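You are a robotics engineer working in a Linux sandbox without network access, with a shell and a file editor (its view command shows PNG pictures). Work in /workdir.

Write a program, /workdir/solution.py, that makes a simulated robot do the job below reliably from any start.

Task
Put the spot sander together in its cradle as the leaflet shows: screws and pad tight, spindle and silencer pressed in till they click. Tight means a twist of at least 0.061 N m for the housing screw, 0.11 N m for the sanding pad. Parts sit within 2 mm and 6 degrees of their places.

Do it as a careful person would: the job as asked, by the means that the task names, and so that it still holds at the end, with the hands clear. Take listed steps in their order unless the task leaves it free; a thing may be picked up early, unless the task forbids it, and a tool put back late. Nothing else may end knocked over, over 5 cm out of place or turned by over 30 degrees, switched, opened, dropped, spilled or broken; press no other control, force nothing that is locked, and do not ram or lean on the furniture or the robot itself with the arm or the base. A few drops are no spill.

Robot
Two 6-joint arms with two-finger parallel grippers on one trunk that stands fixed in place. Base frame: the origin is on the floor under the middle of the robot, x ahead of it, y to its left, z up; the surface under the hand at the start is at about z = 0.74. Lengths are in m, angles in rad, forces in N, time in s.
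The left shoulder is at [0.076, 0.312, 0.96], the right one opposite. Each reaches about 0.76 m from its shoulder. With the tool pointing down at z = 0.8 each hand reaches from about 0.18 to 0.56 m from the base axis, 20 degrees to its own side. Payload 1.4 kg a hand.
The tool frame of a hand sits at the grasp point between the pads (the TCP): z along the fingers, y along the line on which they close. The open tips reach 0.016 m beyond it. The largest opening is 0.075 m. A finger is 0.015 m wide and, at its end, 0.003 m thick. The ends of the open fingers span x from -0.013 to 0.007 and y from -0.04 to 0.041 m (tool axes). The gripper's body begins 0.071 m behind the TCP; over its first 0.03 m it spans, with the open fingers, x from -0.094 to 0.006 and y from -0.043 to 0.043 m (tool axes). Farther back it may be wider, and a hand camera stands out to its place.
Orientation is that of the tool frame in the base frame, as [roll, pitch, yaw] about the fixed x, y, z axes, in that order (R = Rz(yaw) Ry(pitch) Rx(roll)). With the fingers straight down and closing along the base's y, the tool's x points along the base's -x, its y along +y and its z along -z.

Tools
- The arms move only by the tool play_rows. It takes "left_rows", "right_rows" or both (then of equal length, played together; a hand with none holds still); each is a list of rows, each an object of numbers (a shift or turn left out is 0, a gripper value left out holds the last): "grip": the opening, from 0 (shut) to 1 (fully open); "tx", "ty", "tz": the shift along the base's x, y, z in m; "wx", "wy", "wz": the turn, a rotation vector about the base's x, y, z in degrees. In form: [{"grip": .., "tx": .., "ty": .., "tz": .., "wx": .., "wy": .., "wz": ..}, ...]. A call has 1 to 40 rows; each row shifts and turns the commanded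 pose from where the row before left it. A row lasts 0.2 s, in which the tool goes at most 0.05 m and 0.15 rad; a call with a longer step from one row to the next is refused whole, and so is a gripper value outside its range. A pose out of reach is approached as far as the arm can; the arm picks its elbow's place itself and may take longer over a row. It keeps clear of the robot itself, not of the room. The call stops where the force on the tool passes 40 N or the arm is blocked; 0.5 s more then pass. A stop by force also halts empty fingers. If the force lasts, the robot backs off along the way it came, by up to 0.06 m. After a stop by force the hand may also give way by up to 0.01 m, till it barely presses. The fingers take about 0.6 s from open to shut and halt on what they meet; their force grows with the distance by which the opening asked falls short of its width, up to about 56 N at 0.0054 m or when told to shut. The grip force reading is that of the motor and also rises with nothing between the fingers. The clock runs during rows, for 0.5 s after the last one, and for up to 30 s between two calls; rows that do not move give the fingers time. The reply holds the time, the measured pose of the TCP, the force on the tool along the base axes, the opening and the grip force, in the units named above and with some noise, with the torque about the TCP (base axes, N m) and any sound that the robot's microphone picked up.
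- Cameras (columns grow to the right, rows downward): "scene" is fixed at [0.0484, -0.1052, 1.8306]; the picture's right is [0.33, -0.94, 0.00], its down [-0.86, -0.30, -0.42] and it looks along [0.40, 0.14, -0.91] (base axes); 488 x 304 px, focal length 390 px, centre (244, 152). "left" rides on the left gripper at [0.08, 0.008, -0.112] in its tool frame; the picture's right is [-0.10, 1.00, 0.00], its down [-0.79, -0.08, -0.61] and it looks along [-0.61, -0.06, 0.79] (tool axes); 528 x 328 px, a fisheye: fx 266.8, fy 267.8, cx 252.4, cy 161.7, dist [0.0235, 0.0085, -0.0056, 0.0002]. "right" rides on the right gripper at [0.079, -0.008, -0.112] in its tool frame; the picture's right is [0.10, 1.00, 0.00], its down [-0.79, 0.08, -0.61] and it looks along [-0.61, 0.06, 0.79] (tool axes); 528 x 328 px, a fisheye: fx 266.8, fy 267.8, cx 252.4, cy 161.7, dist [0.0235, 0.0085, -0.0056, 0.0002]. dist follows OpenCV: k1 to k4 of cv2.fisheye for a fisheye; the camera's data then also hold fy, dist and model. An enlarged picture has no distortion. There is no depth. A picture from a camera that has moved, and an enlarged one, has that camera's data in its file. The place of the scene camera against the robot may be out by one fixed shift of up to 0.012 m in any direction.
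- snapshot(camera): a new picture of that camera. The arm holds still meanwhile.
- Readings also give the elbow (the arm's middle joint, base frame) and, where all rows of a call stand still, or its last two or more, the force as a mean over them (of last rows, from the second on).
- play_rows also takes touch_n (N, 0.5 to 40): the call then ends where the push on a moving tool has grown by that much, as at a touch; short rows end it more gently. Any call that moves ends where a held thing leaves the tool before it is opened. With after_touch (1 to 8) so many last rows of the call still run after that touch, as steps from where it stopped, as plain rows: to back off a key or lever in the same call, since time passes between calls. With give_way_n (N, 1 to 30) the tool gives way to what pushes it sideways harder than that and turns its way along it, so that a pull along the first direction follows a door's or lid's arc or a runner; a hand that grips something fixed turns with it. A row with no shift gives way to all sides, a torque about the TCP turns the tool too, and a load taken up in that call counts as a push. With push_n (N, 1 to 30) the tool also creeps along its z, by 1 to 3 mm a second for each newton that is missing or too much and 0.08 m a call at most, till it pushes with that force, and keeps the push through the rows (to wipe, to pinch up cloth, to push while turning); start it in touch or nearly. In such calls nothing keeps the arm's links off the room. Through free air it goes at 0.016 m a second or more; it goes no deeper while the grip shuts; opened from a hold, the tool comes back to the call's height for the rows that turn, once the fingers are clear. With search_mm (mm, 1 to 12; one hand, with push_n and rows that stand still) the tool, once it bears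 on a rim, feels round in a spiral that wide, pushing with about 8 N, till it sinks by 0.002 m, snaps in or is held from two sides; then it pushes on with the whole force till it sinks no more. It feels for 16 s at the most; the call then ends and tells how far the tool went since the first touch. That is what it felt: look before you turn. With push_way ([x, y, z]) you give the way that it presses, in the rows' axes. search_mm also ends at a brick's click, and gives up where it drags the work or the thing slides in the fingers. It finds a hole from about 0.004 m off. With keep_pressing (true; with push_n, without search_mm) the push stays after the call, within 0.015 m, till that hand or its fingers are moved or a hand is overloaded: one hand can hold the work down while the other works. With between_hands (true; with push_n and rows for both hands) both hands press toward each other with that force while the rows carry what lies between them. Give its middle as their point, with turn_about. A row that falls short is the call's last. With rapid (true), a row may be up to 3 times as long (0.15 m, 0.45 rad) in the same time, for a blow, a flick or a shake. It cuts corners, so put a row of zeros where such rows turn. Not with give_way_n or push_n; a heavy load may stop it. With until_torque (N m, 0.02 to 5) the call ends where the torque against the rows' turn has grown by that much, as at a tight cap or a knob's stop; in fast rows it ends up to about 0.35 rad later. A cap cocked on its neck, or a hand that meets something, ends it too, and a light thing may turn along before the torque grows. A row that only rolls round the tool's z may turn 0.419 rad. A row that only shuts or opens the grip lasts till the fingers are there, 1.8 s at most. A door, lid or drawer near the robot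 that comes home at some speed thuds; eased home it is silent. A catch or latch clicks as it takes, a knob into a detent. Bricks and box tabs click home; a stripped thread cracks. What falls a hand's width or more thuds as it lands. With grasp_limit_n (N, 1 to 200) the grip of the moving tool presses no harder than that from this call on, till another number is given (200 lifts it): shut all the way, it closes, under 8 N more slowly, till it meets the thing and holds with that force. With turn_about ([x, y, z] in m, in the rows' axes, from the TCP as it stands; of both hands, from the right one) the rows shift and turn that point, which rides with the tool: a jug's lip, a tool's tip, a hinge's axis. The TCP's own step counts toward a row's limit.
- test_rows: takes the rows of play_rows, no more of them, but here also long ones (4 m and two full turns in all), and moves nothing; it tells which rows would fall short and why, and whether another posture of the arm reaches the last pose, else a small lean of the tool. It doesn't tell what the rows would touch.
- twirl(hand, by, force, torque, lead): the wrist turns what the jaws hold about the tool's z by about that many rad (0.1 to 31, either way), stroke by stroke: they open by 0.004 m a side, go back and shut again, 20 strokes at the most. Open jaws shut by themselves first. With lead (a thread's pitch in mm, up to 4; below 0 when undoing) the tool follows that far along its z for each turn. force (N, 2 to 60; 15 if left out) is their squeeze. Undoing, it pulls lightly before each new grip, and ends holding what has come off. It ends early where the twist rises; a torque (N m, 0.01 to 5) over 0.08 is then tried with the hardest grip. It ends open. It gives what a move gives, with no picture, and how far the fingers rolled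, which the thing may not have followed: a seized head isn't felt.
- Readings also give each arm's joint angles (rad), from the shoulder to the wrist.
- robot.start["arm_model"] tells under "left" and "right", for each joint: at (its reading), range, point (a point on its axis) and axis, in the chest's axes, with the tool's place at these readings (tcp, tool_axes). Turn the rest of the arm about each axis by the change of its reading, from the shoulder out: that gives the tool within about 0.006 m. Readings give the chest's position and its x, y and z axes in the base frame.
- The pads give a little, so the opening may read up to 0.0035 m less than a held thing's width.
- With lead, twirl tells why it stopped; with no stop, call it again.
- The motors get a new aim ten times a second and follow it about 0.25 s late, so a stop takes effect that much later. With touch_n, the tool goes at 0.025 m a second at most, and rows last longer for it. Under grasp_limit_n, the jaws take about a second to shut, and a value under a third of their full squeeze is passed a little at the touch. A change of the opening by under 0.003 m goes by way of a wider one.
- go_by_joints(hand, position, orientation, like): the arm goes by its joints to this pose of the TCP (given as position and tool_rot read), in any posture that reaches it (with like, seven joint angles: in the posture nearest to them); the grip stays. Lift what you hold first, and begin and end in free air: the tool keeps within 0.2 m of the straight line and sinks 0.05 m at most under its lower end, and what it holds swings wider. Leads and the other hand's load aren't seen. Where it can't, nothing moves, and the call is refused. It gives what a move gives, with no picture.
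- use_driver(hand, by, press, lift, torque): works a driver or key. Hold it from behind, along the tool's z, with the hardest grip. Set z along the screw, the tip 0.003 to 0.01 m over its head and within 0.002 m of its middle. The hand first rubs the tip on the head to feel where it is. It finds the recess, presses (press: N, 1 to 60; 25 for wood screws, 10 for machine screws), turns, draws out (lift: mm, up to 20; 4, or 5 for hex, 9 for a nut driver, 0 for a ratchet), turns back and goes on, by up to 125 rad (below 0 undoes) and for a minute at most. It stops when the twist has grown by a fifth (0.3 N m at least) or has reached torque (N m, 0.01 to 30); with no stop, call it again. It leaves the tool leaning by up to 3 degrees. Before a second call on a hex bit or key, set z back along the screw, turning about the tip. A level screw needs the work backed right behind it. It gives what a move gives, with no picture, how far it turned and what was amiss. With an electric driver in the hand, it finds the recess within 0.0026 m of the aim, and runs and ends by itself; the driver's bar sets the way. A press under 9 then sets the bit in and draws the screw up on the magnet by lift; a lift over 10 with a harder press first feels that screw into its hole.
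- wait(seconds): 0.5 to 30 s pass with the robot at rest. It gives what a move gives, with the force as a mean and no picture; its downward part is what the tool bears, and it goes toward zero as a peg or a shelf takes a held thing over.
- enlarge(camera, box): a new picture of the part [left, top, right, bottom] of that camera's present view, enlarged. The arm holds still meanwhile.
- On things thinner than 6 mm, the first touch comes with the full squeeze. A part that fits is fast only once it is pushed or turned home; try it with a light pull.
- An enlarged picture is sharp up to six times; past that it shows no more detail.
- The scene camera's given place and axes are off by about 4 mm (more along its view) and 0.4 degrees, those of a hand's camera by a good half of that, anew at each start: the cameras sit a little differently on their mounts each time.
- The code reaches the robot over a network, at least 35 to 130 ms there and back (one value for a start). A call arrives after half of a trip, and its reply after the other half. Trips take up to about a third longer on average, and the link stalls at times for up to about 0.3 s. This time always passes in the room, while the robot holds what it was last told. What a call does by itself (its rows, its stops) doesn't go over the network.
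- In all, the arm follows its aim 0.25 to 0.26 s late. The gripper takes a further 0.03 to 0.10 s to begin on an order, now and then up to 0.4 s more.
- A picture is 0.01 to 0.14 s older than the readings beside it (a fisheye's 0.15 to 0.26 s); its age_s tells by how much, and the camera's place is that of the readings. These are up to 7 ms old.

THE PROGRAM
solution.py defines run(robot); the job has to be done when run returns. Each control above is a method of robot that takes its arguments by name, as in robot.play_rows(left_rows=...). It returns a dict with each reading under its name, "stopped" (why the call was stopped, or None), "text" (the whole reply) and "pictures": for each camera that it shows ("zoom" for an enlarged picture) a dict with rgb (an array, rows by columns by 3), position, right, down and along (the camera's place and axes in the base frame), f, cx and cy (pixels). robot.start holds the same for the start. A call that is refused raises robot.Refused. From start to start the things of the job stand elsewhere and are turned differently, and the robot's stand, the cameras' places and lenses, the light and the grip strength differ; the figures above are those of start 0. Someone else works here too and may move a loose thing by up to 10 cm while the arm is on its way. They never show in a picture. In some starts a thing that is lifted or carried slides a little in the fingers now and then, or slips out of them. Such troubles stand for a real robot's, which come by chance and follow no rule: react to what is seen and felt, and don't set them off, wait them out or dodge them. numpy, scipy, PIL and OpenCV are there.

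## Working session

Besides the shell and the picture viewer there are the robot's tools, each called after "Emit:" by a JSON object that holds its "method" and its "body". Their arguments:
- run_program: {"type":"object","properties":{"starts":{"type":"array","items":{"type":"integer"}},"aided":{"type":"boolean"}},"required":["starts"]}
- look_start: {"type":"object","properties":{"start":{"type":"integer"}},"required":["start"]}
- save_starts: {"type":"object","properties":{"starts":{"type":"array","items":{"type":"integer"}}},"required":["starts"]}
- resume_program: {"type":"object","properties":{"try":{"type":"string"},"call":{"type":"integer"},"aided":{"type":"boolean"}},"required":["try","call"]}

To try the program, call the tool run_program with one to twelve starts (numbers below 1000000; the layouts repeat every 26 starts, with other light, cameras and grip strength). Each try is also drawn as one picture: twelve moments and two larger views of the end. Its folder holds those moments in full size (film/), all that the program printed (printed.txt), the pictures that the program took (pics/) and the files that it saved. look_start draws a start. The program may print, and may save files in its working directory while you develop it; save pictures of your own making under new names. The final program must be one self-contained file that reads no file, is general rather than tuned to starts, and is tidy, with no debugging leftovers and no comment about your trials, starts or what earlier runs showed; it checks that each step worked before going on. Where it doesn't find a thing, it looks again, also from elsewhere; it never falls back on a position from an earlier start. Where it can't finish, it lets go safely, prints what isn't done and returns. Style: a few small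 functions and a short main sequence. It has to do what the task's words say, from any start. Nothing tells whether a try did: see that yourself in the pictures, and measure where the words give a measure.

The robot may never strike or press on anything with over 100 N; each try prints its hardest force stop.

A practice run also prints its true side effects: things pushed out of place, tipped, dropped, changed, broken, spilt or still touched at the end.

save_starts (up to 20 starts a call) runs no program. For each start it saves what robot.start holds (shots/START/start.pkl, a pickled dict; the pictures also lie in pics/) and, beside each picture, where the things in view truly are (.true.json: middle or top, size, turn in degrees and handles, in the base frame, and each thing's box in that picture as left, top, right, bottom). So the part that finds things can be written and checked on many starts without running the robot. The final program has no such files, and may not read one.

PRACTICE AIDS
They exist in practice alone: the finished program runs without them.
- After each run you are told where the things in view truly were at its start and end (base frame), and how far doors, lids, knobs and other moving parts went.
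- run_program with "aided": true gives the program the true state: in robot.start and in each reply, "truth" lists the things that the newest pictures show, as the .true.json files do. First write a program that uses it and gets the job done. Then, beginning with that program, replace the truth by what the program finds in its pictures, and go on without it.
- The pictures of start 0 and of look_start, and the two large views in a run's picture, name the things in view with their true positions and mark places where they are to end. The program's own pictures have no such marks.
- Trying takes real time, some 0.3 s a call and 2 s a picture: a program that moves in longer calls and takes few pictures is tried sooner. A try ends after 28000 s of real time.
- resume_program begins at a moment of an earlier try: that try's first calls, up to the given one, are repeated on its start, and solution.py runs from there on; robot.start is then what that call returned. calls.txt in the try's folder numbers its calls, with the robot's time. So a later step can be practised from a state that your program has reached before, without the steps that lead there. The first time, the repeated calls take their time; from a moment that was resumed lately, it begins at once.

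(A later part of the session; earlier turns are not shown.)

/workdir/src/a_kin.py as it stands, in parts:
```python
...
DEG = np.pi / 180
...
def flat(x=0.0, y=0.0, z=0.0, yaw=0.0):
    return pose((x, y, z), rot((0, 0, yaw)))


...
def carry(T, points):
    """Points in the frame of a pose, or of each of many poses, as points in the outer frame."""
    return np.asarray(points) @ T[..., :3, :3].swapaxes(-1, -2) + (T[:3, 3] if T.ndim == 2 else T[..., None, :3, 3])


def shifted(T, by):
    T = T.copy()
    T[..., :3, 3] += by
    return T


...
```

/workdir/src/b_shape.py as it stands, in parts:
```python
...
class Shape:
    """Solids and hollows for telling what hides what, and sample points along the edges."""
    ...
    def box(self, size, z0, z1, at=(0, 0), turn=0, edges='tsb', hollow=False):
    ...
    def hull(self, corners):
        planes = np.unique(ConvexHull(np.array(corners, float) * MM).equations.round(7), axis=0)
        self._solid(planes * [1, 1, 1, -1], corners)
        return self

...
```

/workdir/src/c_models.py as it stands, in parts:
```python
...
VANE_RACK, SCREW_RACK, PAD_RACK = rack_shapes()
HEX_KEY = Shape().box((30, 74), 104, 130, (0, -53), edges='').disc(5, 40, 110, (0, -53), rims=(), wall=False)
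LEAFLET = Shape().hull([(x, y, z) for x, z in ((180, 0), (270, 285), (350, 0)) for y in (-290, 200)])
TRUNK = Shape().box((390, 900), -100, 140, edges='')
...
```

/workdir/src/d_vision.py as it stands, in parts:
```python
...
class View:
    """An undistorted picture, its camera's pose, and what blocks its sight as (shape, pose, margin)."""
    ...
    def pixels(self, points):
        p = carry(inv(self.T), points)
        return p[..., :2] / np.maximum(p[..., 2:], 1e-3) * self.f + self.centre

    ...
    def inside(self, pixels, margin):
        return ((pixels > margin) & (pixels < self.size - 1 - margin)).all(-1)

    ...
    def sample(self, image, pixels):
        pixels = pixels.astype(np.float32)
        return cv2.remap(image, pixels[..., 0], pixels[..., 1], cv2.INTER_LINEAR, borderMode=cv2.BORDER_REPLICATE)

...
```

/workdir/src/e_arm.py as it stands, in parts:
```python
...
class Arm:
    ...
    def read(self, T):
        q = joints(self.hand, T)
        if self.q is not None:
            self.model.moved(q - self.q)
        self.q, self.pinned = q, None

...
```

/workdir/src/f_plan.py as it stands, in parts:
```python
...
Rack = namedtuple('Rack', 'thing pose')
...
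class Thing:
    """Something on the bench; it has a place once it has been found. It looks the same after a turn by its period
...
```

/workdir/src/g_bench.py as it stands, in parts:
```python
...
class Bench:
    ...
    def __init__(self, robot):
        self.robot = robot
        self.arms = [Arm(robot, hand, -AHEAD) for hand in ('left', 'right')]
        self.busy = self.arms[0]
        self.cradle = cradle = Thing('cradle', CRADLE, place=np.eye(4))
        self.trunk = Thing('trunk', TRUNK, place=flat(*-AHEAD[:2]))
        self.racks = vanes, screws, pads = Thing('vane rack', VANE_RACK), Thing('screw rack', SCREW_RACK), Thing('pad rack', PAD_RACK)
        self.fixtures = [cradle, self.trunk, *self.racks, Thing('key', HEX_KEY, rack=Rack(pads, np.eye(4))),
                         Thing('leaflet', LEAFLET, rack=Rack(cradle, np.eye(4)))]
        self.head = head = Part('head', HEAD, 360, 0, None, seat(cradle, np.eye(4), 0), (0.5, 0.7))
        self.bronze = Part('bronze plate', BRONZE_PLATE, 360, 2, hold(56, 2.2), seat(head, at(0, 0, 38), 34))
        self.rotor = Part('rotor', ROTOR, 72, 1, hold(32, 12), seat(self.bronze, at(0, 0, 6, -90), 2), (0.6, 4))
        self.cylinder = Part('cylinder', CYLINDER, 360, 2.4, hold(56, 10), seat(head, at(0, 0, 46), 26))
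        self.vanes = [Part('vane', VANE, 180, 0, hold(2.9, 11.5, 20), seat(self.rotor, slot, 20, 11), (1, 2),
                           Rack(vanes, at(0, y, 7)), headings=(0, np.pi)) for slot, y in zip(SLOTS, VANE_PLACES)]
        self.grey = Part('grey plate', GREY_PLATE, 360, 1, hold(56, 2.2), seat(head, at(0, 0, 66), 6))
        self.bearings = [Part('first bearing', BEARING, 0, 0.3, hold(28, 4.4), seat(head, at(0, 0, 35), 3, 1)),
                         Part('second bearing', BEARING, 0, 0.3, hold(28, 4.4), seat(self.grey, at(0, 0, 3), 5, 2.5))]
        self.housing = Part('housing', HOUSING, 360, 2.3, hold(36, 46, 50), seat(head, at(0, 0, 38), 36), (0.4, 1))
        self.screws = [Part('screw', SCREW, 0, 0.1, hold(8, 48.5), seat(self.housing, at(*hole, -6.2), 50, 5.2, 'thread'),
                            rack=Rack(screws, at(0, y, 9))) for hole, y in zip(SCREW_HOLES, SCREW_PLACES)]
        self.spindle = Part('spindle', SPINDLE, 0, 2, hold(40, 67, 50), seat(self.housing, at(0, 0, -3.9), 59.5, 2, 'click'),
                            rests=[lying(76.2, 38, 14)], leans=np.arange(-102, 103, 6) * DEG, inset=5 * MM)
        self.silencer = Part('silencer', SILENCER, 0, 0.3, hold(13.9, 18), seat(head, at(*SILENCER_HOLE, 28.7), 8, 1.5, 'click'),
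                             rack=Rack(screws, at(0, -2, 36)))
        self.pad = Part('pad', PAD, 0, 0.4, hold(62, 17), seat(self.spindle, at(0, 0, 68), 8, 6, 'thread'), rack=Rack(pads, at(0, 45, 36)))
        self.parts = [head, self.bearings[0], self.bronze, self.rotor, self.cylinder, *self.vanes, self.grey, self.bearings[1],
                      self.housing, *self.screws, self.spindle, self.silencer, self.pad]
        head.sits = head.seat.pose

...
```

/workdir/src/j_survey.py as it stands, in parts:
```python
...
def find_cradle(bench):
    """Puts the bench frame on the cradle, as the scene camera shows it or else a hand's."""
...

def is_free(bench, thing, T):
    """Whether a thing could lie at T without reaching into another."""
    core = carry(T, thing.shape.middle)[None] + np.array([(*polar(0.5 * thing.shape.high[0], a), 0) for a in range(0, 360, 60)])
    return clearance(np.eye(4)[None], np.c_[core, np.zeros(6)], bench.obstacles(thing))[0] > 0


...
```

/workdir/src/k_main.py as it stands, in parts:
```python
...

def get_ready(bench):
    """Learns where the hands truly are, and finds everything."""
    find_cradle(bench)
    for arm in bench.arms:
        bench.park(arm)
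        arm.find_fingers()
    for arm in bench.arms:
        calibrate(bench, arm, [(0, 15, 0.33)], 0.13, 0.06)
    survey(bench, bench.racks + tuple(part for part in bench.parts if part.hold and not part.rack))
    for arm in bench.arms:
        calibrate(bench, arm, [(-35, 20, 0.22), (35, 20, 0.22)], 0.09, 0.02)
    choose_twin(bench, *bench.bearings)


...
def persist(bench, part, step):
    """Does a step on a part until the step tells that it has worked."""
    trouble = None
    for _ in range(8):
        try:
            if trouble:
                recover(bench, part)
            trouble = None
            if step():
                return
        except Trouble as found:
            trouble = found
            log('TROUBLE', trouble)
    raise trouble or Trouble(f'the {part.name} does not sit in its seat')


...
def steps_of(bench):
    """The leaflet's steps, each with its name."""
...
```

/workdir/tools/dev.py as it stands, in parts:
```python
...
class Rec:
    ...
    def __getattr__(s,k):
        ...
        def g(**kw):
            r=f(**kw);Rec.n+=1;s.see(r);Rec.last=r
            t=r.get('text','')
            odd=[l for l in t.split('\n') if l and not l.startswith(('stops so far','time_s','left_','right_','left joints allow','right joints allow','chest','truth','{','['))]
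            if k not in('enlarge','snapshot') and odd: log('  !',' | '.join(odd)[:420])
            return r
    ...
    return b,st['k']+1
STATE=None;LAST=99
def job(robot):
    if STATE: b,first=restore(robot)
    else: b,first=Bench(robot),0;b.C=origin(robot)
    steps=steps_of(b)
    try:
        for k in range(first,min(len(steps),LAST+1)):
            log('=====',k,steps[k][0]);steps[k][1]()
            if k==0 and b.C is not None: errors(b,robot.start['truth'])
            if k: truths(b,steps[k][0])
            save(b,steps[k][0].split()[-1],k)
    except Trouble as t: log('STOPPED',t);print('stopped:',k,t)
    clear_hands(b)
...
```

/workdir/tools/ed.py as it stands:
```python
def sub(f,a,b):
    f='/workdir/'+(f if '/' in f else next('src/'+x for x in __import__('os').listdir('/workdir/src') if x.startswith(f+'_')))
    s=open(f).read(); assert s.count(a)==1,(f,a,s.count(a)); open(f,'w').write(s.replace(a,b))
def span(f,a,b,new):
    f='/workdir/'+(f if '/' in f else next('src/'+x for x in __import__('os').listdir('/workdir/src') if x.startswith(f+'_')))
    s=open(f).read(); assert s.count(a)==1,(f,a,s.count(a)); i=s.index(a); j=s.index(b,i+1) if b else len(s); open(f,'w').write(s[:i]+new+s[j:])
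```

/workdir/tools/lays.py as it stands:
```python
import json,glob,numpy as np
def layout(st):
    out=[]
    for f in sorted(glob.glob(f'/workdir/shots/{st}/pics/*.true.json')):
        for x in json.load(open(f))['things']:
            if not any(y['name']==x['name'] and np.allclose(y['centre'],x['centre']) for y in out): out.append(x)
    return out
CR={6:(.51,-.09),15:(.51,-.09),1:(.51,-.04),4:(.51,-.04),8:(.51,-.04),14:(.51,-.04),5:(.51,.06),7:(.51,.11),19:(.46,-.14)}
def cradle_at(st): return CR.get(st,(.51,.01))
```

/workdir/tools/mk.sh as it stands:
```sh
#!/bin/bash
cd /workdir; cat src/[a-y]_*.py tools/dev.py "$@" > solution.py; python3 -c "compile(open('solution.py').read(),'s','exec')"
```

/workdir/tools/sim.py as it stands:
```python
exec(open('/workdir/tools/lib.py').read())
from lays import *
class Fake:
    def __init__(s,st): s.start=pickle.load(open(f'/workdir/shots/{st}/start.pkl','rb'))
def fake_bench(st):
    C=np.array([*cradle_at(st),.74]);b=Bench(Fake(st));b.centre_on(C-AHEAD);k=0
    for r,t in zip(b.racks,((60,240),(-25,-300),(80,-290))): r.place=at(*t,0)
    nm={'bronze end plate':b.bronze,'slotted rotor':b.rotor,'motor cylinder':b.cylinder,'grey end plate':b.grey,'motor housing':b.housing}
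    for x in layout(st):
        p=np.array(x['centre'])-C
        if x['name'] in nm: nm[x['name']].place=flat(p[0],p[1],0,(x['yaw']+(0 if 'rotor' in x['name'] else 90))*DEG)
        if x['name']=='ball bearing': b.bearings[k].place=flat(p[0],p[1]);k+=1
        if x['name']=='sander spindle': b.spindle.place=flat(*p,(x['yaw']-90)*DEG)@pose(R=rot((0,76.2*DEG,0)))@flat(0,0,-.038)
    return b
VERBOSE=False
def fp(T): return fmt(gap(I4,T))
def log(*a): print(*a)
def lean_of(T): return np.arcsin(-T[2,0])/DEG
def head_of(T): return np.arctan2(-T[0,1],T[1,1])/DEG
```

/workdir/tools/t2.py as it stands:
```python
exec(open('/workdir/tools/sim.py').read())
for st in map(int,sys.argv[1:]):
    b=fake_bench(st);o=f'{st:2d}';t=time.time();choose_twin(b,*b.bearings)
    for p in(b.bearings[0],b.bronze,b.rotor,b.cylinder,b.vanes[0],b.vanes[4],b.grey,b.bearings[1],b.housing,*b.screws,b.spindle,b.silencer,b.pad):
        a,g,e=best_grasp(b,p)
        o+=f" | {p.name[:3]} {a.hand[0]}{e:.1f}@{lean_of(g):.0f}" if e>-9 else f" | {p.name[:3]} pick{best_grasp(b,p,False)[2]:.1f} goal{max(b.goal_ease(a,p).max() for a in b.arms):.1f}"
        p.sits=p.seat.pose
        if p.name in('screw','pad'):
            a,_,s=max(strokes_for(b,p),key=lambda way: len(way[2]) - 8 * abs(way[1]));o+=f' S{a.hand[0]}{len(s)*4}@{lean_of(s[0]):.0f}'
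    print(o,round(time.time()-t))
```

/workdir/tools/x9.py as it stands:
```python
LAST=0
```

```bash
cd /workdir; python3 - <<'E'
exec(open('/workdir/tools/ed.py').read())
sub('c',"HEX_KEY = Shape().box((30, 74), 104, 130, (0, -53), edges='')","HEX_KEY = Shape().box((70, 25), 102, 130, (-1, -53), edges='')")
sub('c',"LEAFLET = Shape().hull([(x, y, z) for x, z in ((180, 0), (270, 285), (350, 0)) for y in (-290, 200)])",
"LEAFLET = Shape().hull([(x, y, z) for x, z in ((-5, 0), (148, 265), (200, 0)) for y in (-215, 215)])")
sub('g',"""        self.fixtures = [cradle, self.trunk, *self.racks, Thing('key', HEX_KEY, rack=Rack(pads, np.eye(4))),
                         Thing('leaflet', LEAFLET, rack=Rack(cradle, np.eye(4)))]""",
"""        self.leaflet = Thing('leaflet', LEAFLET)
        self.fixtures = [cradle, self.trunk, *self.racks, Thing('key', HEX_KEY, rack=Rack(pads, np.eye(4))), self.leaflet]""")
sub('j',"def is_free(",'''def find_leaflet(bench):
    """Places the leaflet, a white A3 sheet that leans back behind the cradle, where the scene picture shows its rim best."""
    view = View(bench.robot.start['pictures']['scene'])
    view.T = shifted(view.T, bench.arms[0].model.base)
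    white = view.tone.min(2)

    def rim(inset):
        corners = np.array([(1, 1), (1, -1), (-1, -1), (-1, 1)]) * (np.array([0.1485, 0.21]) - inset) + [0.1485, 0]
        up, across = np.vstack(np.linspace(corners, np.roll(corners, 1, 0), 16, endpoint=False)).T
        return np.c_[up * np.sin(30 * DEG), across, up * np.cos(30 * DEG)]
    best = np.array([0.2, 0, 0])
    for reach, steps in (((0.15, 0.3, 0.42), (25, 49, 17)), ((0.012, 0.012, 0.05), (9, 9, 9))):
        places = best + np.stack(np.meshgrid(*map(np.linspace, np.negative(reach), reach, steps)), -1).reshape(-1, 3)
        poses = np.array([flat(x, y, 0, yaw) for x, y, yaw in places])
        inner, outer = (view.pixels(carry(poses, rim(inset))) for inset in (0.007, -0.007))
        step = np.clip(view.sample(white, inner) - view.sample(white, outer), -0.4, 0.4) * view.inside(outer, 0)
        best = places[step.mean(1).argmax()]
    bench.leaflet.place = flat(*best[:2], 0, best[2])
    log('leaflet', step.mean(1).max(), fp(bench.leaflet.T))


def is_free(''')
sub('k',"    find_cradle(bench)\n","    find_cradle(bench)\n    find_leaflet(bench)\n")
sub('tools/sim.py',"    nm={","    find_leaflet(b)\n    nm={")
E
(python3 tools/t2.py 0 1 2 3 4 5 6 7 8 9 & python3 tools/t2.py 10 11 12 13 14 15 16 17 18 19; wait) | sed 's/| van[^|]*| van[^|]*//' | cut -c1-250
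```

```text
leaflet 0.39621922 [169.00 -50.00 0.00 0.00 0.00 -0.86]
 0 | fir r0.7@18 | bro l0.9@18 | rot l0.9@24 | cyl l0.7@30 | gre r0.9@18 | sec r1.1@18 | hou pick0.9 goal0.8 | scr r0.5@30 Sl128@30 | scr r1.0@18 Sr168@30 | scr r0.3@30 Sl68@24 | spi r-0.3@60 | sil r1.2@12 | pad r1.0@24 Sl148@42 11
leaflet 0.38065153 [147.00 0.00 0.00 0.00 0.00 -0.86]
 1 | fir r0.9@12 | bro r0.8@24 | rot l0.9@24 | cyl r0.3@-6 | gre r1.1@12 | sec r1.0@24 | hou r1.1@18 | scr r0.8@24 Sl124@42 | scr r1.0@18 Sr184@30 | scr r0.8@24 Sr52@24 | spi r0.4@36 | sil r1.2@12 | pad r1.1@18 Sr160@42 11
leaflet 0.35883194 [137.50 112.50 0.00 0.00 0.00 -15.04]
 2 | fir r0.7@18 | bro r0.9@18 | rot l1.1@18 | cyl l1.1@18 | gre r0.2@18 | sec l1.1@18 | hou r0.3@-24 | scr r0.5@30 Sl128@30 | scr r1.0@18 Sr168@30 | scr r0.3@30 Sl68@24 | spi r-1.7@90 | sil r1.2@12 | pad r1.0@24 Sl148@42 11
leaflet 0.35583964 [181.00 -62.50 0.00 0.00 0.00 4.58]
 3 | fir r0.7@18 | bro l0.1@36 | rot l0.7@30 | cyl l0.9@18 | gre l1.0@18 | sec l1.1@18 | hou r0.9@24 | scr r0.5@30 Sl128@30 | scr r1.0@18 Sr168@30 | scr r0.3@30 Sl68@24 | spi r0.4@36 | sil r1.2@12 | pad r1.0@24 Sl148@42 11
leaflet 0.3395262 [200.00 -25.00 0.00 0.00 0.00 3.01]
 4 | fir l0.6@24 | bro r1.0@12 | rot r0.9@24 | cyl l0.8@24 | gre r-1.9@12 | sec r1.0@24 | hou r0.9@18 | scr r0.8@24 Sl124@42 | scr r1.0@18 Sr184@30 | scr r0.8@24 Sr52@24 | spi r-0.2@60 | sil r1.2@12 | pad r1.1@18 Sr160@42 11
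leaflet 0.35650313 [178.00 -25.00 0.00 0.00 0.00 0.00]
 5 | fir l0.9@12 | bro pick0.8 goal0.8 | rot l1.0@18 | cyl l1.1@12 | gre l1.0@12 | sec r0.8@24 | hou r0.7@30 | scr l0.5@36 Sl132@30 | scr r0.9@24 Sr152@48 | scr r0.0@36 Sl80@24 | spi r-0.1@54 | sil r1.1@18 | pad r0.8@30 Sl164@30 10
leaflet 0.26250002 [165.50 -37.50 0.00 0.00 0.00 -3.01]
 6 | fir r0.9@12 | bro r-1.1@42 | rot r1.0@18 | cyl r0.5@36 | gre r1.0@12 | sec r1.2@12 | hou r1.1@12 | scr r1.0@18 Sl120@48 | scr r1.0@18 Sr192@30 | scr r1.0@18 Sr92@12 | spi r0.3@36 | sil r1.2@12 | pad r1.1@18 Sr172@12 12
leaflet 0.38376743 [194.00 -34.50 0.00 0.00 0.00 3.72]
 7 | fir l0.9@12 | bro l0.8@6 | rot l1.1@12 | cyl l1.2@12 | gre l1.2@12 | sec l0.6@36 | hou pick1.0 goal1.0 | scr l0.8@24 Sl132@30 | scr r0.7@30 Sl144@30 | scr l0.3@36 Sl96@12 | spi r-0.3@60 | sil r0.9@24 | pad r0.6@36 Sl200@12 12
leaflet 0.3364857 [162.50 12.50 0.00 0.00 0.00 -6.02]
 8 | fir r0.9@12 | bro l0.7@24 | rot l0.9@24 | cyl l0.9@24 | gre r1.2@12 | sec r1.1@18 | hou r0.8@24 | scr r0.8@24 Sl124@42 | scr r1.0@18 Sr184@30 | scr r0.8@24 Sr52@24 | spi r-0.3@60 | sil r1.2@12 | pad r1.1@18 Sr160@42 11
leaflet 0.33569854 [153.50 -88.00 0.00 0.00 0.00 -7.59]
 9 | fir r0.7@18 | bro l-0.4@48 | rot l1.0@18 | cyl l0.9@18 | gre l1.1@18 | sec l1.1@18 | hou r0.3@-24 | scr r0.5@30 Sl128@30 | scr r1.0@18 Sr168@30 | scr r0.3@30 Sl68@24 | spi l0.1@42 | sil r1.2@12 | pad r1.0@24 Sl148@42 11
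leaflet 0.3625 [165.50 100.00 0.00 0.00 0.00 -4.44]
10 | fir l0.7@18 | bro l0.9@18 | rot l1.0@18 | cyl l1.1@18 | gre r1.1@18 | sec l1.1@18 | hou r0.7@24 | scr r0.5@30 Sl128@30 | scr r1.0@18 Sr168@30 | scr r0.3@30 Sl68@24 | spi r-0.4@66 | sil r1.2@12 | pad r1.0@24 Sl148@42 11
leaflet 0.31319553 [159.50 -34.50 0.00 0.00 0.00 -0.72]
11 | fir r0.7@18 | bro l0.6@24 | rot l1.1@18 | cyl l-1.0@54 | gre r-1.1@30 | sec l1.1@18 | hou r0.9@24 | scr r0.5@30 Sl128@30 | scr r1.0@18 Sr168@30 | scr r0.3@30 Sl68@24 | spi r0.3@36 | sil r1.2@12 | pad r1.0@24 Sl148@42 10
leaflet 0.37261522 [178.00 3.00 0.00 0.00 0.00 0.00]
12 | fir r0.7@18 | bro l0.7@18 | rot l1.1@18 | cyl l1.1@18 | gre r0.8@24 | sec r1.1@18 | hou r0.9@24 | scr r0.5@30 Sl128@30 | scr r1.0@18 Sr168@30 | scr r0.3@30 Sl68@24 | spi r-0.2@60 | sil r1.2@12 | pad r1.0@24 Sl148@42 11
leaflet 0.3853327 [159.50 -40.50 0.00 0.00 0.00 2.15]
13 | fir r0.7@18 | bro l0.7@18 | rot l0.9@24 | cyl l0.3@-18 | gre r0.5@30 | sec l1.1@18 | hou r0.9@24 | scr r0.5@30 Sl128@30 | scr r1.0@18 Sr168@30 | scr r0.3@30 Sl68@24 | spi r-0.1@-36 | sil r1.2@12 | pad r1.0@24 Sl148@42 9
leaflet 0.38058555 [140.50 3.00 0.00 0.00 0.00 0.86]
14 | fir r0.9@12 | bro l0.8@24 | rot r1.2@12 | cyl l0.8@24 | gre r1.0@12 | sec l1.0@24 | hou r1.0@18 | scr r0.8@24 Sl124@42 | scr r1.0@18 Sr184@30 | scr r0.8@24 Sr52@24 | spi r0.1@-36 | sil r1.2@12 | pad r1.1@18 Sr160@42 12
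leaflet 0.28750002 [178.00 34.50 0.00 0.00 0.00 -1.58]
15 | fir r0.9@12 | bro r0.9@12 | rot r0.7@30 | cyl r0.7@12 | gre r1.0@12 | sec l0.8@30 | hou r1.0@12 | scr r1.0@18 Sl120@48 | scr r1.0@18 Sr192@30 | scr r1.0@18 Sr92@12 | spi r-0.5@72 | sil r1.2@12 | pad r1.1@18 Sr172@12 11
leaflet 0.3859593 [169.00 103.00 0.00 0.00 0.00 3.15]
16 | fir r0.7@18 | bro l0.9@18 | rot r0.5@36 | cyl l1.0@18 | gre r0.9@18 | sec l1.1@18 | hou l1.0@18 | scr r0.5@30 Sl128@30 | scr r1.0@18 Sr168@30 | scr r0.3@30 Sl68@24 | spi r-1.9@-60 | sil r1.2@12 | pad r1.0@24 Sl148@42 12
leaflet 0.32588857 [165.50 150.50 0.00 0.00 0.00 -11.32]
17 | fir r0.7@18 | bro l0.7@18 | rot l1.1@18 | cyl r1.0@18 | gre l-0.6@-12 | sec l1.1@18 | hou r-0.0@-18 | scr r0.5@30 Sl128@30 | scr r1.0@18 Sr168@30 | scr r0.3@30 Sl68@24 | spi r0.3@42 | sil r1.2@12 | pad r1.0@24 Sl148@42 12
leaflet 0.3813378 [181.50 109.50 0.00 0.00 0.00 -2.29]
18 | fir r0.7@18 | bro l-1.3@30 | rot l1.1@18 | cyl l1.0@18 | gre r1.1@18 | sec r1.1@18 | hou r0.9@24 | scr r0.5@30 Sl128@30 | scr r1.0@18 Sr168@30 | scr r0.3@30 Sl68@24 | spi r0.3@42 | sil r1.2@12 | pad r1.0@24 Sl148@42 10
leaflet 0.2999153 [203.00 25.00 0.00 0.00 0.00 9.74]
19 | fir r1.0@0 | bro r0.8@24 | rot r1.2@12 | cyl l0.7@30 | gre r1.0@6 | sec l0.8@30 | hou r1.1@12 | scr r1.1@12 Sr160@0 | scr r1.0@18 Sr196@30 | scr r1.1@12 Sr172@0 | spi r0.3@36 | sil r1.2@12 | pad r1.2@12 Sr240@0 14
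```

```bash
cd /workdir; python3 - <<'E'
exec(open('/workdir/tools/ed.py').read())
sub('k',"    for _ in range(8):\n        try:","    for _ in range(TRIES):\n        try:")
sub('k',"def get_ready(bench):","TRIES = 8\n\n\ndef get_ready(bench):")
sub('tools/dev.py',"            r=f(**kw);","            if time.time()-T0>LIMIT: raise TimeoutError('watchdog')\n            r=f(**kw);")
sub('tools/dev.py',"STATE=None;LAST=99","STATE=None;LAST=99;LIMIT=4500\ndef before(b,k): pass")
sub('tools/dev.py',"steps[k][0]);steps[k][1]()","steps[k][0]);before(b,k);steps[k][1]()")
E
cat > tools/x9.py <<'E'
TRIES=5
def before(b,k):
    global TRIES,VERBOSE
    if k>=21: TRIES=2;VERBOSE=True
E
tools/mk.sh tools/x9.py; python3 - <<'E'
exec(open('/workdir/tools/sim.py').read())
b=fake_bench(0);print([(k,n) for k,(n,_) in enumerate(steps_of(b))])
E
```

```text
leaflet 0.39621922 [169.00 -50.00 0.00 0.00 0.00 -0.86]
[(0, 'finding the parts'), (1, 'fitting the first bearing'), (2, 'fitting the bronze plate'), (3, 'fitting the rotor'), (4, 'fitting the cylinder'), (5, 'fitting the vane'), (6, 'fitting the vane'), (7, 'fitting the vane'), (8, 'fitting the vane'), (9, 'fitting the vane'), (10, 'fitting the grey plate'), (11, 'fitting the second bearing'), (12, 'fitting the housing'), (13, 'fitting the screw'), (14, 'fitting the screw'), (15, 'fitting the screw'), (16, 'tightening a screw'), (17, 'tightening a screw'), (18, 'tightening a screw'), (19, 'fitting the spindle'), (20, 'fitting the silencer'), (21, 'fitting the pad'), (22, 'tightening the pad')]
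```

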